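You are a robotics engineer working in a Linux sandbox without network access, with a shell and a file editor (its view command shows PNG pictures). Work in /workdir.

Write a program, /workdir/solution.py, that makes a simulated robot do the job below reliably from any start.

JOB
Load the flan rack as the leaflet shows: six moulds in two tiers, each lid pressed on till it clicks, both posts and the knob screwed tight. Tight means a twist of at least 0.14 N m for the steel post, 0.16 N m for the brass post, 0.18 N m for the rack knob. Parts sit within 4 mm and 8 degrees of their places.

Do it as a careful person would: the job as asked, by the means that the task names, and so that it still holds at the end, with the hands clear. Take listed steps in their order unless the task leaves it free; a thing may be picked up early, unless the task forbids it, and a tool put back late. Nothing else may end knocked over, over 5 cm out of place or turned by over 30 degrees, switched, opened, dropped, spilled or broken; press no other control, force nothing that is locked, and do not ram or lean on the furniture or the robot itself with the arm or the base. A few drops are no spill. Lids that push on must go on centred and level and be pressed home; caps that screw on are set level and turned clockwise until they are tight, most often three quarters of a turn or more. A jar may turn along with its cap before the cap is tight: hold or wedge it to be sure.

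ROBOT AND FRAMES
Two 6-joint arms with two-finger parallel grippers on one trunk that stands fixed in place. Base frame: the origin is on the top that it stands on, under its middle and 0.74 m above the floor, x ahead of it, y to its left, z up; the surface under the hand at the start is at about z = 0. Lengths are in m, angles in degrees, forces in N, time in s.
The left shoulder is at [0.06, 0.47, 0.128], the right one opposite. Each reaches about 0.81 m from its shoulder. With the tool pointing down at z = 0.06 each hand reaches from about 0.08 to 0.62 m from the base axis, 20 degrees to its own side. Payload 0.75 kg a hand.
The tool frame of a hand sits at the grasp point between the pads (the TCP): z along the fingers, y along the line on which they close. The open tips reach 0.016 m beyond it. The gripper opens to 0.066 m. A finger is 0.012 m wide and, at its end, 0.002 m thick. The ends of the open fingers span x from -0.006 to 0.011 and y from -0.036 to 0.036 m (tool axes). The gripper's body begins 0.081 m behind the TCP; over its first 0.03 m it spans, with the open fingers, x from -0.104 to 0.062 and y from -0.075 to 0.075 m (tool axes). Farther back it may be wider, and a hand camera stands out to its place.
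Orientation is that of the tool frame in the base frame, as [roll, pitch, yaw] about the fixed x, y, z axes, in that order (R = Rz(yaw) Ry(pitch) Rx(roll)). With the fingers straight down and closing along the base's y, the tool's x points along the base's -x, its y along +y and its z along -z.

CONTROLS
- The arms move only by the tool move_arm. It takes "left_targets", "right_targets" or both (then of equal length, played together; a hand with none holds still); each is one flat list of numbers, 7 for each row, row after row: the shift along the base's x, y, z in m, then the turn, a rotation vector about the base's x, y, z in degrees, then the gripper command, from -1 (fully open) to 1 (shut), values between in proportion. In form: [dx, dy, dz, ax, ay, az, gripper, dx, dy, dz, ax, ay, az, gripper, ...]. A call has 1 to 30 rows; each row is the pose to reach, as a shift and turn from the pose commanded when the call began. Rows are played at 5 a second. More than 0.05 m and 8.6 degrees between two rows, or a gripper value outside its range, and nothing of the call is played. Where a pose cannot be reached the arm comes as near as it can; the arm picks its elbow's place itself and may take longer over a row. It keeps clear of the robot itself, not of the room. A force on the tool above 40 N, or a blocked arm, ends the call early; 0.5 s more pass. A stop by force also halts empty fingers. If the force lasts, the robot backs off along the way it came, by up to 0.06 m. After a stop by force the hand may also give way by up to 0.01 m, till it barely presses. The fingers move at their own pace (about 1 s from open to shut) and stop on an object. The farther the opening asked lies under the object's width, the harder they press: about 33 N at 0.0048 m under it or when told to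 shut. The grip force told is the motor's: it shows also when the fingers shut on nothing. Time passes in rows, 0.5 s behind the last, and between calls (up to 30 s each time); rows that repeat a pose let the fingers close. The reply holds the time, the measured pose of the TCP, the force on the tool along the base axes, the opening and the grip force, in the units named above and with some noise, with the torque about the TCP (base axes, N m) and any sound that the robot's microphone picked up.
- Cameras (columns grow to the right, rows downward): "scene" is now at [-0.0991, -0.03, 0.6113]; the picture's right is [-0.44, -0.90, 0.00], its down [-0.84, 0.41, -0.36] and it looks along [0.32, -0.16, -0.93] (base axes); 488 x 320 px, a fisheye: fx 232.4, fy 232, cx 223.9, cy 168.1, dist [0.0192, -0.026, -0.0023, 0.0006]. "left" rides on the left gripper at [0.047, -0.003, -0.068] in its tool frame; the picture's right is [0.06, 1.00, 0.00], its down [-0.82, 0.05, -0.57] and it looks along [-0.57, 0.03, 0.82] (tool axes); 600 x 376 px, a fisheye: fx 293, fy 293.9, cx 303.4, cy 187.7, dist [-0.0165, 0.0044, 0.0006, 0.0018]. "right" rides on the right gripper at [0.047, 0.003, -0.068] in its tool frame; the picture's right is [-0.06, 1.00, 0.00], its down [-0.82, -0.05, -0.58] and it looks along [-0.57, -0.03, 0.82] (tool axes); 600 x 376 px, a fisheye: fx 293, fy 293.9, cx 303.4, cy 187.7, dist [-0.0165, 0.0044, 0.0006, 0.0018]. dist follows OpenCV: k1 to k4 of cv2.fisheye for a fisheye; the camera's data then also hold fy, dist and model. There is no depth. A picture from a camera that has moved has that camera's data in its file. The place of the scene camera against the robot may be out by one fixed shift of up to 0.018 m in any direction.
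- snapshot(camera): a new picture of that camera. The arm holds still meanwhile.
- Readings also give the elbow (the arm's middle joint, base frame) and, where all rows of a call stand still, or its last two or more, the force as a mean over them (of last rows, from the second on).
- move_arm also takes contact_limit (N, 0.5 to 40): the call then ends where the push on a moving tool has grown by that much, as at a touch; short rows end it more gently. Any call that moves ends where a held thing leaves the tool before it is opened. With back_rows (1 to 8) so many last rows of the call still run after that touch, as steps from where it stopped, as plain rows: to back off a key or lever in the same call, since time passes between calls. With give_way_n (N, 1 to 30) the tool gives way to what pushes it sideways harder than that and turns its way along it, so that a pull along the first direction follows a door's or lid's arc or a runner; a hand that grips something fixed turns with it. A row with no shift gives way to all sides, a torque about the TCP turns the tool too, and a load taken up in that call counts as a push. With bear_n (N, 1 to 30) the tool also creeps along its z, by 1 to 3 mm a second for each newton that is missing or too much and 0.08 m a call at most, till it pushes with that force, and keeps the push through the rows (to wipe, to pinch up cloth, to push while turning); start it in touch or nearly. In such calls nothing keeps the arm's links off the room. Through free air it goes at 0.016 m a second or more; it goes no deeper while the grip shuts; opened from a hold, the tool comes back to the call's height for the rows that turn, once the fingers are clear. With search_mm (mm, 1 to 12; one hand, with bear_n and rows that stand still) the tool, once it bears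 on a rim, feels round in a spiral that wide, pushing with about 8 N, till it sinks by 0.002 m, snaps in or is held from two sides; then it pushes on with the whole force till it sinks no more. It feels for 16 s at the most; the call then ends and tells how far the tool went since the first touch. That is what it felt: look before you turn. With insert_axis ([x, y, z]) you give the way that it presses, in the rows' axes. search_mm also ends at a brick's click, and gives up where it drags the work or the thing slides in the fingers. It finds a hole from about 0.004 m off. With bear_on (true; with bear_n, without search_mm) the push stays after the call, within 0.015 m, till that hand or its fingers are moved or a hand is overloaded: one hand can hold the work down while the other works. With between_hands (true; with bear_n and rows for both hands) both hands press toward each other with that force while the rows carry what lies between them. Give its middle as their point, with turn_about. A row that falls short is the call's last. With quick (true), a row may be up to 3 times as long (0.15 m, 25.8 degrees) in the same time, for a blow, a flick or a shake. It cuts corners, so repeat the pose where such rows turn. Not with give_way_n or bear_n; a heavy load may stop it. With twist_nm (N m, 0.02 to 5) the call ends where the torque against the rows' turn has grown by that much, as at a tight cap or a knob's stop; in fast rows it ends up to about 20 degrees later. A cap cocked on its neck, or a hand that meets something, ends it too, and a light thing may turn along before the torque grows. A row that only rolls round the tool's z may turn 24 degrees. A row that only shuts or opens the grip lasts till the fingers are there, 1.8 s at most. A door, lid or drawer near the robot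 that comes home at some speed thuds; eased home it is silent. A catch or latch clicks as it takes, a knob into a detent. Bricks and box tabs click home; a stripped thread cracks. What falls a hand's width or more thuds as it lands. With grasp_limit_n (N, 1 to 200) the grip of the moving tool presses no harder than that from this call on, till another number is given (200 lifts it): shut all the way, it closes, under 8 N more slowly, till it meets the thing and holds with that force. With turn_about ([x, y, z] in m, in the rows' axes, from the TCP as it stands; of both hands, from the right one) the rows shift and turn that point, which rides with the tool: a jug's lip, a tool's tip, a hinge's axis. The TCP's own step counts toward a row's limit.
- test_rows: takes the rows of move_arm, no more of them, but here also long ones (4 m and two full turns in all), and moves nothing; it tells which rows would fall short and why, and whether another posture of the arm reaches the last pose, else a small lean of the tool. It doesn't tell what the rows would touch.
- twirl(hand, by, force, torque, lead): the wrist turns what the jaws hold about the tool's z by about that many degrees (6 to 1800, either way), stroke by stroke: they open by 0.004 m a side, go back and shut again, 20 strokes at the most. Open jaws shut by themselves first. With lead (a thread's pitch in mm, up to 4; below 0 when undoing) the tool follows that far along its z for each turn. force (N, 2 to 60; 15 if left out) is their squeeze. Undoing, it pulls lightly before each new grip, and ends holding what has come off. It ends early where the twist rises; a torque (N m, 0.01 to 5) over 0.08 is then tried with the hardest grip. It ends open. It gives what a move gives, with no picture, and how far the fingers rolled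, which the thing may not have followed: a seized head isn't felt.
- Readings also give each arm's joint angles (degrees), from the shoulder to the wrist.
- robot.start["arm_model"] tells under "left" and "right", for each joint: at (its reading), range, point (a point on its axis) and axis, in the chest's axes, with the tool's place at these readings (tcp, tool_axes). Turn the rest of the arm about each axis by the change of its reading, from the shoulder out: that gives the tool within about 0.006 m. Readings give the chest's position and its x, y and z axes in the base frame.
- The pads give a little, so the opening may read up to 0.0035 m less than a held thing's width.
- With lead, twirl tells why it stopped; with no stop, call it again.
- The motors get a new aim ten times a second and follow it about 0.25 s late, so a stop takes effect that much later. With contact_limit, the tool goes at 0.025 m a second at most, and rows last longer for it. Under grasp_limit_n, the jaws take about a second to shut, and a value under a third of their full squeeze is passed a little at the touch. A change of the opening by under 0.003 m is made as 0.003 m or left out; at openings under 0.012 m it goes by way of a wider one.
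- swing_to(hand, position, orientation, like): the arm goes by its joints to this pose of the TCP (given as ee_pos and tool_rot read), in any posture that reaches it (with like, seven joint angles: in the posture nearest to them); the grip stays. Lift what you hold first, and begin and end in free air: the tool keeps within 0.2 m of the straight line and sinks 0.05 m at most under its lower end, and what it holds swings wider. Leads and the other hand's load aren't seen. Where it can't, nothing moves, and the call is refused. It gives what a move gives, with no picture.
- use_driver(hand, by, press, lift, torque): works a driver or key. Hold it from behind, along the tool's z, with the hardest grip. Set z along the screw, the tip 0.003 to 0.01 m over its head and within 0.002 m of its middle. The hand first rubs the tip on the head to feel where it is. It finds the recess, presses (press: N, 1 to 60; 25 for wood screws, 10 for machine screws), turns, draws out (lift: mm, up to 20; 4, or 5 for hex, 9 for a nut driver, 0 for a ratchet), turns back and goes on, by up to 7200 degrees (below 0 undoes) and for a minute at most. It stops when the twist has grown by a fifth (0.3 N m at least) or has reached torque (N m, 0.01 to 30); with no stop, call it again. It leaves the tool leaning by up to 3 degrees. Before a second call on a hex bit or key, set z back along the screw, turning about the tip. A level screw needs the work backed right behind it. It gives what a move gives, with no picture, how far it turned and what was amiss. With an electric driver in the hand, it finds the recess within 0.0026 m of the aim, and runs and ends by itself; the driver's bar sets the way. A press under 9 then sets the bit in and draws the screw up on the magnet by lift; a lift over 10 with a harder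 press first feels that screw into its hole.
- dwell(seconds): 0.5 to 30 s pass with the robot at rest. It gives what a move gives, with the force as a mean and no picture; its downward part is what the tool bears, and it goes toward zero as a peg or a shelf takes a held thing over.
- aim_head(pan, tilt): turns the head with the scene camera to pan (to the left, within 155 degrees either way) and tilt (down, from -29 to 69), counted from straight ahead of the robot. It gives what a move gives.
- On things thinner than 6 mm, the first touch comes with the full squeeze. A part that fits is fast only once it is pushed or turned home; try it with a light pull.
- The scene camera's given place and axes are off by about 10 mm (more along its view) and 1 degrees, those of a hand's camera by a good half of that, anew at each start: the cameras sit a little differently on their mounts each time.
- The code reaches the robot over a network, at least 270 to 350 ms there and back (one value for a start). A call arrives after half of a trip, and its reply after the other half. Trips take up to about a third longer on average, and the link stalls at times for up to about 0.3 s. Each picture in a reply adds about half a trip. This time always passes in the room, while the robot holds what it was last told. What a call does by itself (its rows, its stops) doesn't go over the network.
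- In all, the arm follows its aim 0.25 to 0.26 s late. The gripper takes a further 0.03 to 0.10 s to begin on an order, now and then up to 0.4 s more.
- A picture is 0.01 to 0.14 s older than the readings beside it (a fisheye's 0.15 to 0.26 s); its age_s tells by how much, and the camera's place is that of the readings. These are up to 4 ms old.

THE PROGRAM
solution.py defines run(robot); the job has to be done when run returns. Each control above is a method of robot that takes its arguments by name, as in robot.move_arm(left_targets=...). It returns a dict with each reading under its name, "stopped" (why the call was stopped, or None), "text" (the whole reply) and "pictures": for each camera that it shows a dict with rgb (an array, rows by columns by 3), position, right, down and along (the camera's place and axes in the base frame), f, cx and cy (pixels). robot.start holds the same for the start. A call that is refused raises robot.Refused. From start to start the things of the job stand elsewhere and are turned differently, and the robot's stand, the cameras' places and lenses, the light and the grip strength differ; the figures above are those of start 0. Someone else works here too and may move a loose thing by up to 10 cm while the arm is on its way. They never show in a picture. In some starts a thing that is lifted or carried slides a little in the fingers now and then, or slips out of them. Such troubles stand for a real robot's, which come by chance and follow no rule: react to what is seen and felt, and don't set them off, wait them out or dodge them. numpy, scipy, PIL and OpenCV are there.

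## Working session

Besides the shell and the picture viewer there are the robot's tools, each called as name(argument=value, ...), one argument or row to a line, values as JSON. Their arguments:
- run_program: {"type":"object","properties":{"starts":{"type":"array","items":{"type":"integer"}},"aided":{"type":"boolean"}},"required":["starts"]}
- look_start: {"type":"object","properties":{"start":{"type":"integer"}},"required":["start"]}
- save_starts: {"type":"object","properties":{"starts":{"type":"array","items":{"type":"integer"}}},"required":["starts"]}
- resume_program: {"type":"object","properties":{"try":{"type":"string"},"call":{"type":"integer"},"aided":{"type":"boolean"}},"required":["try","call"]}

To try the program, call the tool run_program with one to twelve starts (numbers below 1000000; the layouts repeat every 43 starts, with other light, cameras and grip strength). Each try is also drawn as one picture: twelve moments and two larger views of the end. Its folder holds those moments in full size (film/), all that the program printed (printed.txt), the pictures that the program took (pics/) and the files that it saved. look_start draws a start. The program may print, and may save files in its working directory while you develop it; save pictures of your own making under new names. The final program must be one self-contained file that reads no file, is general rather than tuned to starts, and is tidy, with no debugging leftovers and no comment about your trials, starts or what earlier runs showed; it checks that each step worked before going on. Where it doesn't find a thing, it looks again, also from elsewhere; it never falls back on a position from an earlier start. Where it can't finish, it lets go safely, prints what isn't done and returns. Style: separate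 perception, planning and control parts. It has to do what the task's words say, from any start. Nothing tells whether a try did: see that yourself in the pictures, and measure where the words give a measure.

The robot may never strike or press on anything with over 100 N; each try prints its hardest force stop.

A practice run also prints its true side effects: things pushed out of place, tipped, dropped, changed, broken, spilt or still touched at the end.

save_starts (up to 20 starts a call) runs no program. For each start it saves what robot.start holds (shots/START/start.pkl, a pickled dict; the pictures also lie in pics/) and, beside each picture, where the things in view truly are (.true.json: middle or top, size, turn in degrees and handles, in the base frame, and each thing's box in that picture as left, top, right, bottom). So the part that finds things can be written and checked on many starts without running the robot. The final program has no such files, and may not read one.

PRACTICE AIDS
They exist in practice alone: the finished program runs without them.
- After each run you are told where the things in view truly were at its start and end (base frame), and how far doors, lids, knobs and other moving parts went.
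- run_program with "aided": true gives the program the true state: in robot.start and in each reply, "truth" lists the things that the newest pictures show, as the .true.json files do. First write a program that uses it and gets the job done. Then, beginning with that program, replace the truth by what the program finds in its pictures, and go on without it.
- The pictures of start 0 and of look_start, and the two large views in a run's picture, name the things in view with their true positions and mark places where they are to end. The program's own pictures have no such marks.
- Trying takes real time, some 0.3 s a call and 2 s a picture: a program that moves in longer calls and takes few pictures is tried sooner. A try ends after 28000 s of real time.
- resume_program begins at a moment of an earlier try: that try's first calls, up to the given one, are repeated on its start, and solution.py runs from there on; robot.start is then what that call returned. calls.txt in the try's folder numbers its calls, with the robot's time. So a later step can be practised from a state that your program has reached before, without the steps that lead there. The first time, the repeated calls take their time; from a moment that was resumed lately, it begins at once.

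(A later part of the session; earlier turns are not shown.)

```bash
cd /workdir && cat src/d_search.py
```

```text
# ======================================================================================
# Perception: locating a part whose place is roughly known
# ======================================================================================
def edge_contrast(picture, edges, frames):
    """For each of many trial frames, how much of an edge shows at each model point (0 to 1)."""
    local = inverse(picture.pose) @ frames
    at = picture.pixels(edges.points @ local[:, :3, :3].transpose(0, 2, 1) + local[:, None, :3, 3])
    middle = local[len(local) // 2]
    along, outward = (picture.pixels(apply(middle, edges.points + 1e-4 * way))
                      - picture.pixels(apply(middle, edges.points)) for way in (edges.along, edges.outward))
    normal = along[:, ::-1] * [1, -1] / (np.linalg.norm(along, axis=1)[:, None] + 1e-12)
    normal *= np.where((outward * normal).sum(1) < 0, -1.5, 1.5)[:, None]
    image = picture.softened(edges.channel)
    outside, inside = picture.sample(image, at + normal), picture.sample(image, at - normal)
    slope = (outside - inside) / 3
    if edges.channel == 'colour':
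        slope = np.linalg.norm(slope, axis=-1) / ((outside + inside).mean(-1) / 2 + 10)
    slope = slope * edges.sign if edges.sign else np.abs(slope)
    return np.tanh(np.maximum(slope, 0) / (2 * edges.strength)) * picture.shows(at)


def frame_scores(picture, model, frames, blockers=()):
    """How well the model's edges show in each of the trial frames, which lie near the middle one."""
    middle, eye = frames[len(frames) // 2], picture.pose[:3, 3]
    scores = np.zeros(len(frames))
    for edges in model(apply(inverse(middle), eye)):
        edges = only(edges, ~behind(eye, apply(middle, edges.points), blockers))
        if len(edges.points):
            scores += edge_contrast(picture, edges, frames).sum(1)
    return scores


def best_frame(picture, model, frames, blockers=()):
    return frames[frame_scores(picture, model, frames, blockers).argmax()]


def shifted_frames(frame, *ranges):
    """The frame at every point of a grid of shifts along the base's axes."""
    shifts = np.stack(np.meshgrid(*ranges, indexing='ij'), -1).reshape(-1, 3)
    frames = np.tile(frame, (len(shifts), 1, 1))
    frames[:, :3, 3] += shifts
    return frames


def locate(picture, model, guess, sigma, blockers=(), reaches=(4, 3, 2, 2)):
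    eye = picture.pose[:3, 3]
    return fit_edges(picture, model, guess, sigma, reaches, lambda points: behind(eye, points, blockers))


def best_fit(fits):
    return max(fits, key=lambda fit: fit.support)


def fullest_fit(fits):
    """The best of fits that differ in how much of the part they have in view."""
    return max(fits, key=lambda fit: fit.support * fit.matches)


def with_pattern(picture, kind, frame, sigma, blockers=(), reaches=(4, 3, 2, 2)):
    """Locate a plate whose middle is known, turning it so that its rings and holes lie on those in the picture."""
    guesses = []
    for middle in span(kind.period / 2, 15 * DEG)[1:]:
        frames = np.array([turned(frame, middle + yaw) for yaw in span(7.5 * DEG, 0.75 * DEG)])
        scores = frame_scores(picture, kind.edges, frames, blockers)
        guesses.append((scores.max() - scores.mean(), frames[scores.argmax()]))
    guesses.sort(key=lambda guess: -guess[0])
    fit = best_fit(locate(picture, kind.edges, guess, sigma, blockers, reaches) for _, guess in guesses[:2])
    turn = yaw_of(inverse(frame) @ fit.pose)
    return fit._replace(pose=turned(fit.pose, wrap(turn, kind.period) - turn))


def sight(picture, kind, guess, blockers=(), tilt=0.4 * DEG):
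    """Locate a part that stands or lies within a few millimetres of the guess."""
    flat, model = span(6 * MM, MM), kind.outline(guess)
    guess = best_frame(picture, model, shifted_frames(guess, flat, flat, span(4.5 * MM, 1.5 * MM)), blockers)
    sigma = sigmas(3 * MM, 2 * MM, tilt, 3 * DEG if kind.period or lies(guess) else 1e-6)
    if kind.period:
        return with_pattern(picture, kind, guess, sigma, blockers)
    return locate(picture, model, guess, sigma, blockers)


def resting(kind, place, tilt, way):
    """The pose of a part that touches the ground near this place, tilted by so much toward this heading."""
    turn, foot = rot(way * UP) @ rot([0, tilt, 0]), kind.solids[0][0] * np.sin(tilt)
    return pose(place + foot * UP - turn[:, 2] * [1, 1, 0] * kind.height / 2, turn)


def propped_poses(kind, place, most, step):
    """Poses about a step apart that are tilted every way, by so much at most."""
    return [resting(kind, place, ring * step, way) for ring in range(round(most / step) + 1)
            for way in np.linspace(0, 2 * np.pi, max(6 * ring, 1), endpoint=False)]


def fallen_poses(kind, place):
    """The ways in which a dropped part comes to rest on this place: on its side, propped up, or on top of others."""
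    if kind.prone:
        return [resting(kind, place, kind.prone, way) for way in np.arange(0, 360, 4) * DEG]
    return propped_poses(kind, place, 28 * DEG, 4 * DEG) + [upright(place + k * 4 * MM * UP) for k in range(1, 13)]


def search_fallen(picture, kind, place, blockers=()):
    """Locate a part that has fallen near this place on the ground."""
    def likeliest(frame):
        frames = shifted_frames(frame, flat, flat, [0])
        scores = frame_scores(picture, kind.outline(frame), frames, blockers)
        return scores.max(), frames[scores.argmax()]

    flat, sigma = span(42 * MM, 2 * MM), sigmas(3 * MM, (3 if kind.prone else 10) * MM, 4 * DEG, 3 * DEG)
    guesses = [max(map(likeliest, alike), key=lambda guess: guess[0])[1]
               for alike in np.array_split(fallen_poses(kind, place), 24)]
    fit = fullest_fit(locate(picture, kind.outline(guess), guess, sigma, blockers, (6, 4, 3, 2, 2)) for guess in guesses)
    return with_pattern(picture, kind, fit.pose, sigmas(MM, MM, DEG, 3 * DEG), blockers) if kind.period else fit


def slipped_holds(hold, tips):
    """The hold slid along the pads by every small amount, and tipped between them by each of these angles."""
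    slips = np.array(list(product(span(10 * MM, MM), span(12 * MM, MM), tips)))
    pads = TIP - [0, 0, 6 * MM]
    changes = np.tile(np.eye(4), (len(slips), 1, 1))
    changes[:, :3, :3] = Rotation.from_rotvec(slips[:, 2:] * [0, 1, 0]).as_matrix()
    changes[:, :3, 3] = pads - changes[:, :3, :3] @ pads + slips[:, [0, 0, 1]] * [1, 0, 1]
    return changes @ hold


def sight_held(picture, kind, tool, hold):
    """Locate a part in the fingers. That it has slid, tipped or turned is believed only if it shows clearly."""
    def refined(guess, reaches):
        return locate(picture, kind.held_edges, guess, sigmas(2 * MM, 2 * MM, 2 * DEG), reaches=reaches)

    fit = refined(tool @ hold, (6, 4, 3, 2, 2))
    guesses = [best_frame(picture, kind.held_edges, tool @ slipped_holds(hold, middle + span(3 * DEG, 1.5 * DEG)))
               for middle in span(15 * DEG, 7.5 * DEG)]
    slipped = best_fit(refined(guess, (4, 3, 2, 2)) for guess in guesses)
    if slipped.support > fit.support + (0.12 if fit.support > 0.5 else 0):
        fit = slipped
    return with_pattern(picture, kind, fit.pose, sigmas(MM, MM, 0.5 * DEG, 3 * DEG)) if kind.period else fit


def sight_seated_mould(picture, guess, blockers):
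    """Locate a mould in its ring by its rim; where that is faint, by all that shows of it."""
    fits = [locate(picture, edges, guess, sigmas(2 * MM, 0.3 * MM, 0.1 * DEG), blockers, (8, 4, 3, 2, 2))
            for edges in (MOULD.edges, MOULD.held_edges)]
    return fits[0] if fits[0].support > 0.45 else best_fit(fits)


def sight_placed(picture, kind, place, blockers):
    """Locate a part that has been put in its place. That a mould stands too high is believed only if it shows clearly."""
    if kind is not MOULD:
        return sight(picture, kind, place, blockers, 3 * DEG)
    free, seated = sight(picture, kind, place, blockers), sight_seated_mould(picture, place, blockers)
    return free if free.support > seated.support + 0.1 else seated


def sight_rack(picture, rack, blockers=(), guess=None):
    """Locate the base by all that shows of the rack."""
    guess, flat = rack.level_pose() if guess is None else guess, span(9.6 * MM, 1.2 * MM)
    guess = best_frame(picture, rack.edges, shifted_frames(guess, flat, flat, [0]), blockers)
    return locate(picture, rack.edges, guess, sigmas(4 * MM, 3 * MM, 0.5 * DEG, 3 * DEG), blockers, (8, 4, 3, 2, 2))


def search_rack(picture, rack, blockers):
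    """Locate the base of a rack that may have been pushed aside and turned."""
    fit = sight_rack(picture, rack, blockers)
    if fit.support > 0.6:
        return fit
    flat = span(0.11, 3 * MM)
    guess = best_frame(picture, rack.edges, shifted_frames(rack.level_pose(), flat, flat, [0]))
    guess = best_frame(picture, rack.edges, np.array([turned(guess, yaw) for yaw in span(58 * DEG, 2 * DEG)]))
    return best_fit([fit, sight_rack(picture, rack, blockers, guess)])


# ======================================================================================
# Perception: searching the table
# ======================================================================================
class Grid:
    """Places on the table, rows along x and columns along y."""

    STEP = 2 * MM

    def __init__(self, low, high):
        xs, ys = (np.arange(a, b, self.STEP) for a, b in zip(low[:2], high))
        self.points = np.stack(np.meshgrid(xs, ys, [0.0], indexing='ij'), -1)[:, :, 0]
        self.shape = self.points.shape[:2]

    def distances(self, centre):
        return np.hypot(self.points[..., 0] - centre[0], self.points[..., 1] - centre[1])

    def view(self, picture, channel, height):
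        """The picture redrawn on the level plane at this height, and where it shows that plane."""
        pixels, eye = picture.project(self.points + height * UP), picture.pose[:3, 3]
        steep = self.distances(eye) < 1.7 * (eye[2] - height)
        return picture.sample(picture.channel(channel), pixels), picture.shows(pixels) & steep

    def shifted(self, padded, offset):
        """The values of a map that reaches beyond the grid, at this offset from each of the grid's places."""
        row, column = (np.subtract(padded.shape, self.shape) // 2 + np.round(offset[:2] / self.STEP)).astype(int)
        return padded[row:row + self.shape[0], column:column + self.shape[1]]


TABLE = Grid((-0.1, -0.7), (0.72, 0.7))

# From above, each part shows discs (heights, radii in mm) that differ from what lies around them
# in one of the ways listed. A flan is yellow, or else bleached by a highlight. A place that has
# less of the look than least is not taken for the part.
Look = namedtuple('Look', 'contrasts heights inside outside least', defaults=[0.35])
LOOKS = {
    RINGED: Look({'yellow': -0.15}, [5], 80, 100),
    BASE: Look({'yellow': -0.15}, [14], 80, 100),
    SHELF: Look({'tint': -0.15}, [2], 80, 100),
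    COVER: Look({'warm': -0.6}, [2], 80, 100),
    MOULD: Look({'yellow': 0.3, 'shade': 0.5}, [41], 20, 32, 0.37),
    LID: Look({'red': 0.6}, [5], 24, 36),
    KNOB: Look({'lively': -0.8}, [22], 10, 24),
    STEEL: Look({'yellow': -0.12}, [69], 4, 16, 0.62),
    BRASS: Look({'yellow': 0.25}, [12, 32, 52], 3, 17, 0.62),
}
# A part that is not clearly seen standing is looked for lying, and then less strictly.
LYING_POST = Look({}, [], 0, 0, 0.36)
SECOND_LOOKS = [(MOULD, Look({'yellow': -0.12}, [35], 11, 38, 0.5))] + [
    (kind, look) for kind in POSTS for look in (LYING_POST, LOOKS[kind]._replace(least=0.35))]


def steepness(picture, places):
    """How much a picture counts for these places on the table: the more steeply it looks down on them, the more."""
    eye = picture.pose[:3, 3]
    return (1 + (np.linalg.norm(places[..., :2] - eye[:2], axis=-1) / eye[2]) ** 2) ** -2


def likeness(pictures, look, grid, level=TRAY_FLOOR / 2):
    """For each place, how much of this look it has (up to 1)."""
    total, weight = np.zeros((2,) + grid.shape, np.float32)
    pad = int(look.outside * MM / grid.STEP) + 2

    def samples(image, angle):
        """The padded image inside and outside the disc, on two opposite sides."""
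        return [grid.shifted(image, radius * MM * heading(angle + half))
                for half in (0, np.pi) for radius in (look.inside, look.outside)]

    def excess(image, angle):
        a, beside_a, b, beside_b = samples(image, angle)
        return np.minimum(a - beside_a, b - beside_b)

    for picture, height in product(pictures, look.heights):
        views = [grid.view(picture, channel, level + height * MM) for channel in look.contrasts]
        images = [np.pad(cv2.GaussianBlur(values, (0, 0), 1.1) / contrast, pad)
                  for (values, _), contrast in zip(views, look.contrasts.values())]
        seen, steep = np.pad(views[0][1], pad), steepness(picture, grid.points)
        for angle in np.arange(8) * np.pi / 8:
            counts = steep * np.all(samples(seen, angle), axis=0)
            total += counts * np.tanh(np.max([excess(image, angle) for image in images], axis=0))
            weight += counts
    return total / (weight + 1.5 * len(look.heights))


def peaks(score, grid, spacing, count, least):
    """The best places on a score map, at least spacing apart."""
    score, found = score.copy(), []
    while len(found) < count and score.max() > least:
        found.append(grid.points[np.unravel_index(score.argmax(), grid.shape)])
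        score[grid.distances(found[-1]) < spacing] = least
    return found


def likeliest_place(picture, kind, near, within):
    """The place near the given one that looks most like such a part, or None."""
    half = within + LOOKS[kind].outside * MM
    grid = Grid(near - half, near + half)
    places = peaks(likeness([picture], LOOKS[kind], grid, near[2]) * (grid.distances(near) < within), grid, 0, 1, 0.15)
    return places[0] + near[2] * UP if places else None


def sight_loose(picture, thing, within, blockers, tilt):
    """Locate a loose part that may have moved by so much since it was seen; if at all, it may also have fallen."""
    kind, guess = thing.kind, thing.pose
    if tilt_of(guess) > DEG:
        tilt = max(tilt, 2 * DEG)
    elif within:
        place = likeliest_place(picture, kind, thing.position, within)
        guess = guess if place is None else upright(place, yaw_of(guess))
    fit = sight(picture, kind, guess, blockers, tilt)
    if within and kind not in POSTS and (fit.support < 0.5 or lies(guess)):
        fallen = search_fallen(picture, kind, thing.extent[0], blockers)
        if fallen.support > max(fit.support + 0.1, 0.45) and fallen.matches > 30:
            return fallen
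    return fit


def bar_points(kind):
    """Pairs of points on a lying post's body and off it, about the body's middle.

    The first index is on or off, and the second tells the two flanks, or the two ends, apart.
    """
    half = kind.bears / 2 / MM
    sides = np.array([[(-3, 4.5, z), (-3, 11, z)] for z in np.linspace(5 - half, half - 5, 7)])
< truncated lines 297-317 >
...count, middle = 0, 1, len(frames) // 2
    for picture in pictures:
        counts = picture.shows(picture.project(points[..., middle, :])).all((0, 1))
        if counts.any():
            counts = counts * steepness(picture, frames[middle, :3, 3])
            total += counts @ pair_contrast(kind, *picture.sample(picture.softened(channel), picture.project(points)))
            count += counts.sum()
    return total / count


def climb(scores_of, frame, stride):
    """Shift and tip the frame, by ever smaller parts of the stride, to where it scores best."""
    steps = np.array(list(product((-1, 0, 1), repeat=5))) * stride
    for size in (1, 1, 1, 1, 0.5, 0.5, 0.5, 0.25, 0.25, 0.12):
        frames = np.array([nudged(frame, np.r_[step[:3], frame[:3, :2] @ step[3:]]) for step in size * steps])
        scores = scores_of(frames)
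        frame = frames[scores.argmax()]
    return Fit(frame, scores.max(), None, None)


def fit_colour(pictures, kind, pairs, frame, stride):
    """Fit the frame so that the part's colour shows best."""
    def scores_of(frames):
        unlikely = 0.15 * (np.arccos(np.clip(frames[:, 2, 2], -1, 1)) - kind.prone) ** 2
        return colour_scores(pictures, kind, pairs, frames) - unlikely

    return climb(scores_of, frame, stride)


def likeliest_bar(pictures, kind, grid, weights):
    """Where on the grid a post most likely lies: the frame of its body's middle."""
    total, count, height = 0, 0, 16 * MM
    for picture in pictures:
        yellow, seen = grid.view(picture, 'yellow', height)
        counts = seen * steepness(picture, grid.points)
        total, count = total + counts * yellow, count + counts
    plan = np.pad((total / np.where(count > 0, count, np.nan)).astype(np.float32), 25, constant_values=np.nan)
    ways, scores = [rot(way * UP) @ rot([0, np.pi / 2, 0]) for way in np.arange(30) * 6 * DEG], []
    for way in ways:
        yellows = np.apply_along_axis(partial(grid.shifted, plan), 3, bar_points(kind) @ way.T)
        scores.append(np.nan_to_num(pair_contrast(kind, *yellows)).mean(0) * weights)
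    best, row, column = np.unravel_index(np.argmax(scores), np.shape(scores))
    return pose(grid.points[row, column] + (height - 3 * MM) * UP, ways[best])


def stud_shows(picture, kind, frame):
    """How far a thin grey bar shows where the stud of a lying post belongs; below 0 if that place looks bare."""
    eye = picture.pose[:3, 3]
    side = np.cross(frame[:3, 2], eye - frame[:3, 3])
    axis = apply(frame, np.linspace(kind.bears + 5 * MM, kind.height - 3 * MM, 10)[:, None] * UP)
    across = np.r_[8, -8, span(2.5, 1.25)][:, None, None] * MM * side / np.linalg.norm(side)
    pixels = picture.project(axis + across)
    yellows = picture.sample(picture.softened('yellow'), pixels)
    seen = picture.shows(pixels).all(0) & ~behind(eye, axis, [(frame, *kind.solids[0])])
    return (np.tanh(np.maximum(yellows[:2].min(0) - yellows[2:].min(0), 0) / 0.1) - 0.5) @ seen


def search_lying_post(pictures, kind, grid, weights=1):
    """Locate a post that lies on the table, by its colour: its shiny outline does not show reliably."""
    fit = fit_colour(pictures, kind, bar_points(kind), likeliest_bar(pictures, kind, grid, weights),
                     [3 * MM, 3 * MM, 4 * MM, 4 * DEG, 6 * DEG])
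    ways = [fit.pose @ pose((0, 0, 0), rot([turn, 0, 0])) @ pose(-kind.bears / 2 * UP) for turn in (0, np.pi)]
    frame = max(ways, key=lambda way: sum(stud_shows(picture, kind, way) for picture in pictures))
    sunk = kind.radius - min(apply(frame, np.outer([0, kind.bears], UP))[:, 2])
    return fit._replace(pose=raised(at_rest(frame, 0), max(sunk, 0)))


def sight_plate(picture, kind, near):
    """Locate a plate from a rough place, with a camera whose tilt may be off."""
    def rim(eye):
        return kind.edges(eye)[:1]

    def found_from(place):
        guess = best_frame(picture, rim, shifted_frames(upright(place), *[span(12 * MM, 2 * MM)] * 3))
        guess = locate(picture, rim, guess, sigmas(10 * MM, 10 * MM, 4 * DEG), reaches=(8, 6, 4, 3)).pose
        return with_pattern(picture, kind, guess, sigmas(10 * MM, 10 * MM, 4 * DEG, 4 * DEG), reaches=(6, 4, 3, 2, 2))

    likeliest = likeliest_place(picture, kind, near, 0.07)
    fit = found_from(near if likeliest is None else likeliest)
    return fit if fit.support > 0.6 else best_fit([fit, found_from(near)])


def best_sighting(pictures, place, sighting):
    """The best fit that sighting(picture) gives in those pictures that show most around the place."""
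    around = place + 70 * MM * heading(np.arange(24) * 15 * DEG)
    pictures = sorted(pictures, key=lambda picture: flat_distance(picture.pose[:3, 3], place)
                      - picture.shows(picture.project(around)).mean())
    return fullest_fit(map(sighting, pictures[:3]))


def search_propped_plate(pictures, kind):
    """Locate a plate that has fallen on other things, so that it lies higher than the table and aslant."""
    look, fits = LOOKS[kind]._replace(inside=60, outside=108), [Fit(np.eye(4), 0, 0, None)]
    for height in np.arange(20, 180, 30) * MM:
        for place in peaks(likeness(pictures, look, TABLE, height), TABLE, 0.1, 3, 0.2):
            rough = fit_colour(pictures, kind, rim_points(kind), pose(place + height * UP), [8 * MM] * 3 + [9 * DEG] * 2)
            if rough.support > 0.1:
                fits.append(best_sighting(pictures, place, partial(
                    with_pattern, kind=kind, frame=rough.pose, sigma=sigmas(5 * MM, 5 * MM, 4 * DEG, 4 * DEG),
                    reaches=(8, 6, 4, 3, 2))))
    return fullest_fit(fits)


def find_plates(pictures):
    """Rough places of the base and the shelf: the two ringed plates, the base nearer the middle."""
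    fits, around = [], 50 * MM * heading(np.arange(12) * 30 * DEG)
    for picture in pictures:
        for place in peaks(likeness([picture], LOOKS[RINGED], TABLE), TABLE, 0.15, 3, 0.35):
            is_blue = np.median(picture.sample(picture.channel('warm'), picture.project(place + around))) < -0.15
            if not is_blue:
                fits.append(sight_plate(picture, RINGED, place + TRAY_FLOOR * UP))
    places = []
    for fit in sorted(fits, key=lambda fit: -fit.support):
        if fit.support > 0.5 and all(flat_distance(fit.pose[:3, 3], place) > 0.15 for place in places):
            places.append(fit.pose[:3, 3] * [1, 1, 0])
    if len(places) < 2:
        raise Trouble('the base and the shelf are not both in view')
    return sorted(places[:2], key=lambda place: abs(place[1]))


def hide_things(pictures, things):
    around = heading(np.arange(24) * 15 * DEG)
    for picture, (frame, radius, low, high) in product(pictures, solids_of(things)):
        rims = np.vstack([(radius + 3 * MM) * around + height * UP for height in (low, high)])
        hull = cv2.convexHull(picture.project(apply(frame, rims)).round().astype(np.int32))
        cv2.fillConvexPoly(picture.hidden, hull, 1)


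def locate_in_all(pictures, kind, guess, blockers):
    """Locate a part by several pictures together, from a guess that may be off by ten degrees and some millimetres."""
    def scores_in(views, frames):
        return sum(frame_scores(view, model, frames @ inverse(middle), blockers) for view in views)

    model = kind.outline(guess)
    middle = pose(np.vstack([edges.points for edges in model(np.ones(3))]).mean(0) * UP)
    for views, size in (([picture.reduced() for picture in pictures], 2), (pictures, 1)):
        guess = climb(partial(scores_in, views), guess @ middle, size * sigmas(MM, 1.5 * MM, 2 * DEG)[:5]).pose @ inverse(middle)
    fits = [locate(picture, model, guess, sigmas(MM, MM, DEG), blockers, (3, 2)) for picture in pictures]
    return Fit(guess, np.mean([fit.support for fit in fits]), np.mean([fit.matches for fit in fits]), None)


def search_stray(pictures, kind, rack):
    """Locate a small part that has fallen on the uppermost tier of the rack."""
    plate, *standing = rack.parts[-len(rack.tier()):]
    hide_things(pictures, [part for part in standing if part.kind is kind])
    views, flat = [picture.reduced() for picture in pictures], span(85 * MM, 5 * MM)
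    place = plate.position + plate.kind.solids[0][2] * UP
    heights = np.arange(0, max([8 * MM] + [part.extent[1, 2] - place[2] for part in standing if not part.kind.twist]), 7 * MM)

    def likeliest(frame):
        frames = shifted_frames(frame, flat, flat, heights)
        scores = sum(frame_scores(view, thinned(kind.outline(frame)), frames) for view in views)
        return scores.max(), frames[scores.argmax()]

    fits = []
    for frames in [propped_poses(kind, place, 45 * DEG, 15 * DEG)] + [fallen_poses(kind, place)[::3]] * bool(kind.prone):
        guesses = sorted(map(likeliest, frames), key=lambda guess: -guess[0])
        fits += [locate_in_all(pictures, kind, guess, solids_of(standing)) for _, guess in guesses[:4]]
    return fullest_fit(fits)


def depth_in(mask):
    return cv2.distanceTransform(mask.astype(np.uint8), cv2.DIST_L2, 5) * Grid.STEP


def grown(mask, distance):
    """The mask widened by this distance; narrowed if it is negative."""
    return depth_in(~mask) <= distance if distance > 0 else depth_in(mask) > -distance


class Ground:
    """What covers the table: bare wood, trays, or something foreign that has to be kept clear of."""

    def __init__(self, pictures, things):
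        seen_by, floor_by, tray_by = np.zeros((3,) + TABLE.shape)
        for camera in {picture.camera for picture in pictures}:
            views = [(*TABLE.view(picture, 'yellow', 3 * MM), TABLE.view(picture, 'red', 3 * MM)[0])
                     for picture in pictures if picture.camera == camera]
            colours = np.vstack([np.c_[yellow[seen], red[seen]] for yellow, seen, red in views])
            wood = np.median(colours[(colours[:, 0] > 0.38) & (colours[:, 1] > 0.14)], axis=0)
            for yellow, seen, red in views:
                floor = seen & (cv2.blur(yellow, (3, 3)) > wood[0] - 0.2)
                seen_by += seen
                floor_by += floor
                tray_by += floor & (cv2.blur(red, (3, 3)) < wood[1] - 0.17)
        floor = floor_by > 0.4 * seen_by
        tray = floor & (tray_by > 0.5 * floor_by)
        covered = [TABLE.distances(thing.position) < thing.kind.radius + 10 * MM for thing in things]
        labels = cv2.connectedComponents(grown(np.any([floor] + covered, axis=0), -6 * MM).astype(np.uint8))[1]
        self.table = grown(grown(labels == 1 + np.bincount(labels.ravel())[1:].argmax(), 31 * MM), -25 * MM)
        self.tray = grown(grown(tray, -4 * MM), 4 * MM) & self.table
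        self.wood = floor & self.table & ~tray
        self.foreign = grown(grown((seen_by > 0) & ~self.table, -10 * MM), 10 * MM)

    def level(self, place, radius):
        """The height of what a part stands on, judged by what lies around it."""
        around = np.abs(TABLE.distances(place) - radius - 15 * MM) < 5 * MM
        return TRAY_FLOOR if self.tray[around].sum() > self.wood[around].sum() else 0.0


def take_stock(pictures, known, shoulders, missed):
    """Find the ground, and roughly where those loose parts are that are not yet known.

    missed lists things that a closer look has not borne out; their places count less.
    """
    hide_things(pictures, known)
    free = TABLE.distances((0, 0)) > TRUNK_RADIUS + 20 * MM
    for shoulder in shoulders:
        free &= TABLE.distances(shoulder) > MOUNT_RADIUS
    found, ground = [], None
    for kind, look in [(kind, LOOKS[kind]) for kind in STOCK] + SECOND_LOOKS:
        if kind.twist and ground is None:
            ground = Ground(pictures, known + found)
            free &= grown(ground.table, -12 * MM)
        count = STOCK[kind] - sum(thing.kind is kind for thing in known + found)
        if not count:
            continue
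        weights = free * 0.75 ** sum(TABLE.distances(thing.extent[0]) < 35 * MM for thing in missed if thing.kind is kind)
        if look is LYING_POST:
            fit = search_lying_post(pictures, kind, TABLE, weights)
            things = [Thing(kind, fit.pose)] if fit.support > look.least else []
        else:
            things = [Thing(kind, upright(place + TRAY_FLOOR / 2 * UP)) for place in peaks(
                likeness(pictures, look, TABLE) * weights, TABLE, 1.8 * kind.radius, count, look.least)]
        for thing in things if kind.period else ():
            fit = best_sighting(pictures, thing.position, partial(sight_plate, kind=kind, near=thing.position))
            thing.pose = turned(thing.pose, yaw_of(fit.pose))
        hide_things(pictures, things)
        found += things
    for thing in found:
        if not lies(thing.pose):
            thing.pose[2, 3] = ground.level(thing.position, thing.kind.radius)
    return ground, found


# ======================================================================================
# Perception: the errors in the arms' readings
# ======================================================================================
def solve_calibration(kin, mount, sightings, height):
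    """Joint offsets and camera mount that make several sightings of one plate agree.

    A sighting is the joints' readings and the camera's pose in the plate's frame. Also gives
    the plate's pose.
    """
    first = kin.forward(sightings[0][0]) @ mount @ inverse(sightings[0][1])
    plate = upright([*first[:2, 3], height], yaw_of(first))
    aligned = []
    for q, camera in sightings:
        turn = yaw_of(kin.forward(q) @ mount @ inverse(camera)) - yaw_of(plate)
        aligned.append((q, upright((0, 0, 0), turn - wrap(turn, BASE.period)) @ camera))
    noise = sigmas(0.3 * MM, 0.3 * MM, 0.1 * DEG, 0.1 * DEG)
    prior = np.r_[np.array([0.6, 0.6, 0.6, 2, 2, 2]) * DEG, [0.2 * MM] * 3, np.array([0.15, 0.4, 0.15]) * DEG,
                  sigmas(30 * MM, MM, 1e-5, 1)]

    def misses(scaled):
        x = scaled * prior
        return np.concatenate([step_between(kin.forward(q + x[:6]) @ nudged(mount, x[6:12]),
                                            nudged(plate, x[12:]) @ camera) / noise
                               for q, camera in aligned] + [scaled])

    result = least_squares(misses, np.zeros(18))
    if np.sqrt(np.mean(result.fun ** 2)) > 2.5:
        raise Trouble('the views of a plate do not agree')
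    x = result.x * prior
    return x[:6], nudged(mount, x[6:12]), nudged(plate, x[12:])


def shoulder_errors(shoulders, sightings):
    """The turn of each arm about its shoulder that brings their sightings of the base together."""
    slopes = np.array([[*np.cross(UP, seen[:3, 3] - shoulder)[:2], 1] for shoulder, seen in zip(shoulders, sightings)])
    miss = np.r_[(sightings[1] - sightings[0])[:2, 3], wrap(yaw_of(sightings[1]) - yaw_of(sightings[0]), BASE.period)]
    noise = np.array([2 * MM, 2 * MM, 0.6 * DEG])
    system = np.vstack([slopes.T * [1, -1] / noise[:, None], np.eye(2) / (1.5 * DEG)])
    return np.linalg.lstsq(system, np.r_[miss / noise, 0, 0], rcond=None)[0]
```

```bash
cd /workdir && cat src/c_parts.py src/b_picture.py
```

```text
# ======================================================================================
# Perception: the parts (each in its own frame, with the origin in the middle of its foot)
# ======================================================================================
PLATE_RADIUS = 90 * MM
RING_CIRCLE, HOLE_CIRCLE = 56 * MM, 70 * MM
BASE_TOP = 14 * MM
SHEET = 2 * MM
HUB_TOP = 14 * MM
STEEL_BODY, BRASS_BODY, STUD = 68 * MM, 57 * MM, 24 * MM
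MOULD_TOP = 42 * MM
TRAY_FLOOR = 6 * MM
FULL_GAP = 66 * MM
TRUNK_RADIUS, MOUNT_RADIUS = 50 * MM, 110 * MM


def arc(radius, height, eye, low=-np.inf, high=np.inf, channel='colour', sign=1, strength=0.03,
        count=48, centre=(0, 0)):
    """That part of a circle whose outside faces the eye by between low and high."""
    edges = circle_edges(radius, height, channel, sign, strength, count, centre)
    faces = facing(edges, eye)
    return only(edges, (faces > low) & (faces < high))


def flanks(bottom, top, eye, count=12):
    """The two outlines of an upright cylinder or cone; its bottom and top are each a radius and a height."""
    spread = np.arccos(min(bottom[0] / np.hypot(eye[0], eye[1]), 1.0))
    sides = heading(np.arctan2(eye[1], eye[0]) + np.array([spread, -spread]))
    return [line_edges(bottom[0] * side + bottom[1] * UP, top[0] * side + top[1] * UP, side, 'colour', 1, 0.025,
                       count) for side in sides]


def ring_centres(top):
    return RING_CIRCLE * heading(np.arange(3) * 120 * DEG) + top * UP


def ring_edges(top, eye):
    walls = ((23.1, 0, -np.inf, -0.1, -1), (24.5, 6.8, -np.inf, -0.1, 1),
             (26, 0, 0.3, np.inf, 1), (26, 6.8, 0.3, np.inf, -1))
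    return [arc(radius * MM, top + height * MM, eye, low, high, 'shade', sign, 0.03, 40, centre)
            for centre in ring_centres(top) for radius, height, low, high, sign in walls]


def hub_edges(eye):
    return [arc(11 * MM, HUB_TOP, eye, strength=0.02, count=36),
            arc(3.5 * MM, HUB_TOP, eye, count=24)]


def base_edges(eye):
    return [arc(PLATE_RADIUS, BASE_TOP, eye, channel='warm', strength=0.02, count=120)
            ] + ring_edges(BASE_TOP, eye)


def ringed_edges(eye):
    return [arc(PLATE_RADIUS, SHEET, eye, count=120)] + ring_edges(SHEET, eye)


def shelf_edges(eye):
    holes = [arc(3.8 * MM, SHEET, eye, count=10, centre=radius * MM * way)
             for radius in (40, 57.8, 75.9) for way in heading(np.array([60, 180, 300]) * DEG)]
    return ringed_edges(eye) + hub_edges(eye) + holes


def hubbed_edges(eye):
    return [arc(PLATE_RADIUS, SHEET, eye, count=120)] + hub_edges(eye)


def cover_edges(eye):
    holes = [arc(4.2 * MM, SHEET, eye, low=0, channel='warm', sign=-1, strength=0.04, count=12, centre=centre)
             for centre in HOLE_CIRCLE * heading(np.arange(12) * 30 * DEG)]
    return [arc(PLATE_RADIUS, SHEET, eye, channel='warm', strength=0.04, count=120)] + hub_edges(eye) + holes


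def mould_edges(eye):
    return [arc(26.5 * MM, MOULD_TOP, eye, channel='yellow', sign=-1, strength=0.04, count=72)]


def close_mould_edges(eye):
    return [arc(26.4 * MM, MOULD_TOP, eye, low=-0.3, channel='yellow', sign=-1, strength=0.04, count=72),
            arc(26.8 * MM, MOULD_TOP, eye, high=0.1, strength=0.02, count=72),
            arc(24.7 * MM, 35.8 * MM, eye, high=-0.2, channel='shade', strength=0.015, count=72),
            arc(22 * MM, 0, eye, low=0.3)]


def lid_edges(eye):
    return [arc(29.8 * MM, 6 * MM, eye, high=0, channel='red', sign=-1, count=72),
            arc(29.8 * MM, 0, eye, low=0.02, channel='red', sign=-1, count=72),
            arc(8.6 * MM, 20.7 * MM, eye, channel='shade', sign=0, strength=0.02, count=30)]


def close_lid_edges(eye):
    return [arc(29.8 * MM, 6 * MM, eye, channel='red', sign=-1, count=72),
            arc(8.2 * MM, 21 * MM, eye, channel='shade', strength=0.012, count=30)]


def post_edges(radius, body, eye):
    shoulder = arc(radius, body, eye, count=40)
    stud = [(np.eye(4), 3 * MM, body, body + STUD)]
    return ([only(shoulder, ~behind(eye, shoulder.points, stud)), arc(radius, 0, eye, low=0.15, count=30),
             arc(3 * MM, body + STUD - MM, eye, high=-0.1, count=20)]
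            + flanks((radius, 0), (radius, body), eye, 20) + flanks((3 * MM, body), (3 * MM, body + STUD), eye, 10))


def knob_edges(eye):
    return [arc(16.4 * MM, 25 * MM, eye, high=-0.05, channel='shade', count=60),
            arc(16.65 * MM, 15.4 * MM, eye, low=0.08, strength=0.02, count=60)]


def side_edges(sections, eye):
    """The outline of a part that lies on its side; each of its sections is a cylinder or a cone."""
    edges = []
    for bottom, top in sections:
        edges += flanks(bottom, top, eye, int((top[1] - bottom[1]) / (1.8 * MM)))
        for (radius, height), outward in ((bottom, -1), (top, 1)):
            in_view = (eye[2] - height) * outward > 0.25 * np.hypot(eye[0], eye[1])
            edges.append(arc(radius, height, eye, low=-np.inf if in_view else 0, count=int(1.8 * radius / MM)))
    return edges


def lies(frame):
    return tilt_of(frame) > 45 * DEG


def at_rest(frame, slight):
    """The frame of a part at rest: upright, if its tilt is slight. If it lies, its y is level."""
    if lies(frame):
        return pose(frame[:3, 3], rot(np.arctan2(frame[1, 2], frame[0, 2]) * UP) @ rot([0, tilt_of(frame), 0]))
    return frame if tilt_of(frame) > slight else upright(frame[:3, 3], yaw_of(frame))


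class Kind:
    """A sort of part. Sizes are given in mm and degrees.

    solids are its cylinders (radius, from, to) and period the turn after which it looks the same.
    edges(eye) lists what shows of it, and held_edges(eye) what it is found by in the fingers.
    It is gripped where it is width wide, with the finger tips at the height tips, with squeeze N
    and the hand leaning by lean at most. It first meets its seat at the height entry over it, and
    sinks to the height rest; the next part sits on it at the height bears. twist is the torque
    in N m at which it is tight, if it is screwed on; drag is how far it is turned along when
    the part on it is tightened. If it can fall over, it then lies tilted by prone; sections
    (radius and height at the bottom, and at the top) give the outline that it then shows.
    """

    def __init__(self, name, solids, edges, held_edges=None, period=0, width=0, tips=0, squeeze=0, lean=0,
                 entry=0, rest=0, bears=0, twist=0, drag=0, prone=0, sections=()):
        self.name, self.squeeze, self.twist = name, squeeze, twist
        self.edges, self.held_edges = edges, held_edges or edges
        self.side_edges = partial(side_edges, np.reshape(sections, (-1, 2, 2)) * MM)
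        self.solids = [tuple(size * MM for size in solid) for solid in solids]
        self.width, self.tips, self.entry, self.rest, self.bears = np.array([width, tips, entry, rest, bears]) * MM
        self.period, self.lean, self.drag, self.prone = np.array([period, lean, drag, prone]) * DEG
        self.radius, self.height = max(solid[0] for solid in self.solids), self.solids[-1][2]
        self.opening = min(self.width + 18 * MM, FULL_GAP)
        self.clear = self.height - self.tips + 8 * MM

    def outline(self, frame):
        """The edges that show of it in this pose, however it is turned about its own axis."""
        return self.side_edges if lies(frame) else self.held_edges if self.period else self.edges


RINGED = Kind('ringed plate', [(90, 0, 2)], ringed_edges, period=120)
BASE = Kind('base', [(90, 0, 14), (3, 14, 26)], base_edges, period=120, bears=14)
SHELF = Kind('shelf', [(90, 0, 2), (11, 2, 14)], shelf_edges, hubbed_edges, period=120,
             width=22, tips=4, squeeze=30, lean=32, entry=24, bears=14, drag=1.5)
COVER = Kind('cover', [(90, 0, 2), (11, 2, 14)], cover_edges, hubbed_edges, period=30,
             width=22, tips=4, squeeze=30, lean=32, entry=24, bears=14, drag=10)
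MOULD = Kind('mould', [(24, 0, 20), (27, 20, 42)], mould_edges, close_mould_edges,
             width=51, tips=22, squeeze=15, lean=16, entry=7, bears=36.8,
             prone=84, sections=[(22, 0, 26.6, 42)])
LID = Kind('lid', [(30, 0, 7), (8.7, 7, 21)], lid_edges, close_lid_edges,
           width=16, tips=9.5, squeeze=25, lean=16, entry=5, rest=2)
STEEL = Kind('steel post', [(9.5, 0, 68), (3, 68, 92)], partial(post_edges, 9.17 * MM, STEEL_BODY),
             width=19, tips=48, squeeze=40, lean=12, entry=12, rest=4.5, bears=68, twist=0.14, prone=90)
BRASS = Kind('brass post', [(9.5, 0, 57), (3, 57, 81)], partial(post_edges, 9.28 * MM, BRASS_BODY),
             width=19, tips=36, squeeze=40, lean=12, entry=10, rest=4, bears=57, twist=0.16, prone=90)
KNOB = Kind('knob', [(11, 0, 15), (16.7, 15, 27)], knob_edges,
            width=33, tips=13, squeeze=20, lean=16, entry=10, rest=6.3, twist=0.18,
            prone=70, sections=[(11, 0, 11, 13), (16.6, 15, 16.4, 25)])
POSTS = (BRASS, STEEL)
STOCK = {COVER: 1, SHELF: 1, MOULD: 6, LID: 6, BRASS: 1, KNOB: 1, STEEL: 1}


class Thing:
    """A part, where it was last seen, and its home: the place on the table to which it can go back.

    It is staged once one hand has put it ready for the other.
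    """

    def __init__(self, of_kind, at):
        self.kind, self.pose, self.home, self.staged = of_kind, at, at, False

    @property
    def position(self):
        return self.pose[:3, 3]

    @property
    def extent(self):
        """The points under and over its middle that are as low and as high as it reaches."""
        half, tilt = self.kind.height / 2, tilt_of(self.pose)
        return apply(self.pose, half * UP) + np.outer([-1, 1], UP) * (half * np.cos(tilt) + self.kind.radius * np.sin(tilt))

    @property
    def is_lying_post(self):
        return self.kind in POSTS and lies(self.pose)

    @property
    def clear(self):
        """How far over the place where they grip it the fingers pass freely."""
        return self.kind.radius + 22 * MM if lies(self.pose) else self.kind.clear

    def solids(self):
        return [(self.pose,) + solid for solid in self.kind.solids]


class Rack:
    """The base and the parts that have been put on it, in their order."""

    def __init__(self, base):
        self.base, self.parts, self.level = base, [base], base.position[2]

    def level_pose(self):
        return upright([*self.base.position[:2], self.level], yaw_of(self.base.pose))

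    def move_to(self, base_pose):
        for part in self.parts[1:]:
            part.pose = base_pose @ inverse(self.base.pose) @ part.pose
        self.base.pose = base_pose

    def bears(self, thing):
        return flat_distance(thing.position, self.base.position) < PLATE_RADIUS

    def tier(self):
        """The uppermost plate and what stands on it, in the base's frame."""
        tier = self.parts[max(k for k, part in enumerate(self.parts) if part.kind.period):]
        return [Thing(part.kind, inverse(self.base.pose) @ part.pose) for part in tier]

    def open_mould(self):
        """The first mould without a lid, while the lids of a tier are put on."""
        return self.parts[-3]

    def seat(self, kind):
        """Where the next part belongs, in the base's frame. Of the free rings the farthest comes first."""
        tier = self.tier()
        if kind is MOULD:
            rings = [tier[0].pose @ pose(centre) for centre in ring_centres(tier[0].kind.solids[0][2])]
            free = [ring for ring in rings if all(flat_distance(ring[:3, 3], part.position) > 20 * MM for part in tier)]
            return max(free, key=lambda ring: (self.base.pose @ ring)[0, 3])
        under = tier[-3] if kind is LID else tier[0] if kind.twist else next(p for p in tier if p.kind.twist)
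        return upright(under.position + under.kind.bears * UP, kind.drag)

    def edges(self, eye):
        """The edges that show of the uppermost tier, in the base's frame."""
        tier, groups = self.tier(), {}
        for part in tier:
            others = solids_of(other for other in tier[1:] if other is not part)
            for edges in part.kind.edges(apply(inverse(part.pose), eye)):
                points, turn = apply(part.pose, edges.points), part.pose[:3, :3].T
                rows = np.hstack([points, edges.along @ turn, edges.outward @ turn])
                groups.setdefault(edges[3:], []).append(rows[~behind(eye, points, others)])
        return [Edges(*np.split(np.vstack(rows), 3, axis=1), *look) for look, rows in groups.items()]


def solids_of(things):
    return [solid for thing in things for solid in thing.solids()]


def behind(eye, points, solids, margin=1.2 * MM):
    """Which points have one of the cylinders between them and the eye."""
    hidden = np.zeros(len(points), bool)
    for frame, radius, low, high in solids:
        start = apply(inverse(frame), eye)
        sight = apply(inverse(frame), points) - start
        crossings = (np.array([[low], [high]]) - start[2]) / np.where(sight[:, 2] == 0, 1e-9, sight[:, 2])
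        enter, leave = np.clip(np.sort(crossings, axis=0), 0, 0.998)
        nearest = np.clip(-sight[:, :2] @ start[:2] / ((sight[:, :2] ** 2).sum(1) + 1e-12), enter, leave)
        miss = np.linalg.norm(start[:2] + nearest[:, None] * sight[:, :2], axis=1)
        hidden |= (leave > enter) & (miss < radius + margin)
    return hidden


# ======================================================================================
# Perception: the robot's own fingers
# ======================================================================================
TIP = np.array([2.5, 0, 16]) * MM


def finger_corners(gap, side, heights):
    """The four corners of a finger's cross-section, at these heights over its tip (tool frame)."""
    front, back = -1.42 * MM - 0.36 * heights, 8.53 * MM + 0.192 * heights
    inner, outer = gap / 2 + 0.1 * heights, gap / 2 + 1.68 * MM + 0.46 * heights
    return np.array([np.c_[x, side * y, TIP[2] - heights]
                     for x, y in ((front, inner), (back, inner), (back, outer), (front, outer))])


def finger_edges(gap):
    edges = []
    for side in (1, -1):
        front, back, outer, _ = finger_corners(gap, side, np.array([0, 25, 40]) * MM)
        edges += [line_edges(back[0], front[0], [0, -side, 0], 'light', 1, 0.04, 10, 0.2),
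                  line_edges(front[0], front[2], [0, -side, 0], 'light', 1, 0.04, 20, 0.06),
                  line_edges(outer[0], outer[1], [1, side, 0], 'light', 1, 0.04, 16, 0.06)]
    return edges


def hide_fingers(picture, tool, gap):
    mask = np.zeros(picture.hidden.shape, np.uint8)
    for side in (1, -1):
        outline = picture.project(apply(tool, finger_corners(gap, side, np.arange(0, 73, 8) * MM)))
        for k in range(outline.shape[1] - 1):
            hull = cv2.convexHull(outline[:, k:k + 2].reshape(-1, 2).round().astype(np.int32))
            cv2.fillConvexPoly(mask, hull, 1)
    picture.hidden = cv2.dilate(mask, np.ones((9, 9), np.uint8)).astype(np.float32)


def locate_fingers(picture, tool):
    picture.hidden[:] = 0
    edges = finger_edges(picture.gap)
    points, outward = (np.vstack([e[field] for e in edges]) for field in (0, 2))
    steps = np.arange(-15, 15.1, 1.5) * MM
    shifts = np.stack(np.meshgrid(steps, steps, steps), -1).reshape(-1, 1, 3)
    outside, inside = (picture.sample(picture.channel('shade'),
                                      picture.project(apply(tool, points + shifts + side * outward)))
                       for side in (1.2 * MM, -1.2 * MM))
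    best = shifts[np.clip(outside - inside, -1, 1).sum(1).argmax(), 0]
    return fit_edges(picture, lambda eye: edges, tool @ pose(best),
                     sigmas(10 * MM, 10 * MM, 0.7 * DEG, 0.7 * DEG), (6, 4, 2, 2))


def finger_mount(pictures, kin, offsets):
    """The camera's pose in the frame of the fingers, from a picture that shows them well."""
    best, mount = 0.5, None
    for picture in pictures:
        fit = locate_fingers(picture, kin.forward(picture.joints + offsets))
        if fit.support > best:
            best, mount = fit.support, inverse(fit.pose) @ picture.pose
        if best > 0.93:
            break
    if mount is None:
        raise Trouble('the fingers do not show')
    return mount


# ======================================================================================
# Perception: pictures and edge fitting
# ======================================================================================
Edges = namedtuple('Edges', 'points along outward channel sign strength')
Fit = namedtuple('Fit', 'pose support matches spread')


class Picture:
    """A fisheye picture with the pose of its camera (x right, y down, z along the view)."""

    def __init__(self, data, camera=None, joints=None, gap=None):
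        self.camera, self.joints, self.gap = camera, joints, gap
        self.rgb = data['rgb'].astype(np.float32)
        self.focal = np.array([data['f'], data.get('fy', data['f'])])
        self.centre = np.array([data['cx'], data['cy']])
        self.dist = np.array(data['dist'], float)
        axes = np.array([data['right'], data['down'], data['along']], float).T
        self.pose = pose(data['position'], Rotation.from_matrix(axes).as_matrix())
        self.channels = {}
        self.hidden = np.zeros(self.rgb.shape[:2], np.float32)

    def reduced(self):
        """The picture at a third of its size."""
        small = copy(self)
        small.rgb, small.hidden = (cv2.blur(image, (3, 3))[::3, ::3].copy() for image in (self.rgb, self.hidden))
        small.focal, small.centre, small.channels = self.focal / 3, self.centre / 3, {}
        return small

    def pixels(self, points):
        """Pixels of points given in the camera's frame."""
        radius = np.maximum(np.hypot(points[..., 0], points[..., 1]), 1e-9)
        angle = np.arctan2(radius, points[..., 2])
        bent = angle * (1 + angle ** 2 * np.polyval(self.dist[::-1], np.minimum(angle, 1.4) ** 2))
        return points[..., :2] * (bent / radius)[..., None] * self.focal + self.centre

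    def project(self, points):
        return self.pixels(apply(inverse(self.pose), points))

    def channel(self, name):
        if name not in self.channels:
            red, green, blue = self.rgb.transpose(2, 0, 1)
            total = red + green + blue + 30
            self.channels[name] = {
                'colour': lambda: self.rgb,
                'light': lambda: total / 300,
                'shade': lambda: np.log(total),
                'red': lambda: 3 * (red - green) / total,
                'yellow': lambda: (6 * green - red - 5 * blue) / total,
                'warm': lambda: 3 * (red - blue) / total,
                'tint': lambda: np.maximum(self.channel('yellow'), self.channel('red')),
                'lively': lambda: self.channel('shade') + self.channel('yellow'),
            }[name]()
        return self.channels[name]

    def softened(self, name):
        if (name, 'soft') not in self.channels:
            self.channels[name, 'soft'] = cv2.GaussianBlur(self.channel(name), (0, 0), 1.1)
        return self.channels[name, 'soft']

    def sample(self, image, pixels):
        grid = pixels.reshape(-1, pixels.shape[-2], 2).astype(np.float32)
        values = cv2.remap(image, grid[..., 0], grid[..., 1], cv2.INTER_LINEAR,
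                           borderMode=cv2.BORDER_REPLICATE)
        return values.reshape(pixels.shape[:-1] + image.shape[2:])

    def shows(self, pixels):
        """Which pixels lie inside the lens's image and are not behind the fingers."""
        height, width = self.hidden.shape
        inside = np.all((pixels > 3) & (pixels < [width - 4, height - 4]), axis=-1)
        inside &= np.linalg.norm((pixels - self.centre) / self.focal, axis=-1) < 1.04
        return inside & (self.sample(self.hidden, pixels) < 0.01)

    def find_edges(self, frame, edges, reach):
        """Search across each model edge; gives the pixels found, their normals and masks."""
        local = inverse(self.pose) @ frame
        at = self.pixels(apply(local, edges.points))
        along = self.pixels(apply(local, edges.points + 1e-4 * edges.along)) - at
        along /= np.linalg.norm(along, axis=1)[:, None] + 1e-12
        normal = along[:, ::-1] * [1, -1]
        outward = self.pixels(apply(local, edges.points + 1e-4 * edges.outward)) - at
        normal *= np.where((outward * normal).sum(1) < 0, -1, 1)[:, None]
        offsets = np.arange(-reach - 2, reach + 2.01, 0.5)
        grid = at[:, None] + offsets[None, :, None] * normal[:, None]
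        image = self.channel(edges.channel)
        profile = sum(self.sample(image, grid + side * along[:, None])
                      for side in (-1.5, -0.5, 0.5, 1.5)) / 4
        slope = 2 * gaussian_filter1d(profile, 1.6, axis=1, order=1, mode='nearest')
        if edges.channel == 'colour':
            slope = np.linalg.norm(slope, axis=2) / (profile.mean((1, 2))[:, None] + 10)
        slope = slope * edges.sign if edges.sign else np.abs(slope)
        merit = slope * np.exp(-0.5 * (offsets / (1.2 * reach)) ** 2)
        best = merit[:, 4:-4].argmax(1) + 4
        before, peak, after = (slope[np.arange(len(at)), best + k] for k in (-1, 0, 1))
        fine = np.clip(0.5 * (before - after) / (before - 2 * peak + after - 1e-12), -0.5, 0.5)
        found = at + (offsets[best] + 0.5 * fine)[:, None] * normal
        visible = self.shows(at)
        good = (peak >= np.maximum(before, after)) & (peak > edges.strength)
        return found, normal, visible & good & self.shows(found), visible


def circle_edges(radius, height, channel, sign, strength, count=72, centre=(0, 0)):
    outward = heading(np.arange(count) * 2 * np.pi / count)
    points = radius * outward + [centre[0], centre[1], height]
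    return Edges(points, np.cross(UP, outward), outward, channel, sign, strength)


def line_edges(start, end, outward, channel, sign, strength, count=12, margin=0.1):
    start, end = np.array(start, float), np.array(end, float)
    points = start + np.linspace(margin, 1 - margin, count)[:, None] * (end - start)
    along = np.tile((end - start) / np.linalg.norm(end - start), (count, 1))
    return Edges(points, along, np.tile(outward, (count, 1)), channel, sign, strength)


def only(edges, keep):
    return edges._replace(points=edges.points[keep], along=edges.along[keep],
                          outward=edges.outward[keep])


def thinned(model):
    return lambda eye: [only(edges, slice(None, None, 3)) for edges in model(eye)]


def facing(edges, eye):
    """How squarely each edge's outward side faces the eye, seen from above (tangent of the angle)."""
    sight = eye - edges.points
    return (sight * edges.outward).sum(1) / np.maximum(np.abs(sight[:, 2]), 1e-6)


def fit_edges(picture, model, guess, sigma, reaches, covered=None):
    """Fit a pose so that the model's edges lie on those in the picture.

    model(eye) lists the edges seen from a point in the model's frame; sigma is how far the
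    pose may lie from the guess; covered(points) tells which points other parts hide.
    """
    step, to_camera = np.zeros(6), inverse(picture.pose)
    for reach in reaches:
        frame = nudged(guess, step)
        matches, visible = [], 0
        for edges in model(apply(inverse(frame), picture.pose[:3, 3])):
            if covered is not None and len(edges.points):
                edges = only(edges, ~covered(apply(frame, edges.points)))
            if len(edges.points):
                found, normal, good, shown = picture.find_edges(frame, edges, reach)
                matches.append(np.hstack([edges.points, found, normal])[good])
                visible += shown.sum()
        if sum(map(len, matches)) < 8:
            return Fit(guess, 0.0, 0, sigma)
        points, found, normal = np.split(np.vstack(matches), [3, 5], axis=1)

        def misses(change):
            seen = picture.pixels(apply(to_camera @ nudged(guess, change), points))
            return ((seen - found) * normal).sum(1)

        for scale in np.maximum(reach * np.array([0.6, 0.35, 0.2, 0.12, 0.12]), 0.35):
            miss = misses(step)
            slopes = np.array([misses(step + 1e-6 * unit) - miss for unit in np.eye(6)]).T / 1e-6
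            weight = 1 / (1 + (miss / scale) ** 2) / max(scale, 0.6) ** 2
            information = slopes.T @ (slopes * weight[:, None])
            step = step - np.linalg.solve(information + np.diag(sigma ** -2.0),
                                          slopes.T @ (weight * miss) + step / sigma ** 2)
    close = (np.abs(misses(step)) < 0.9).sum()
    spread = np.sqrt(np.diag(np.linalg.inv(information + np.diag(sigma ** -2.0))))
    return Fit(nudged(guess, step), close / max(visible, 1), close, spread)


def sigmas(flat, height, tilt, turn=1e-6):
    return np.array([flat, flat, height, tilt, tilt, turn], float)
```

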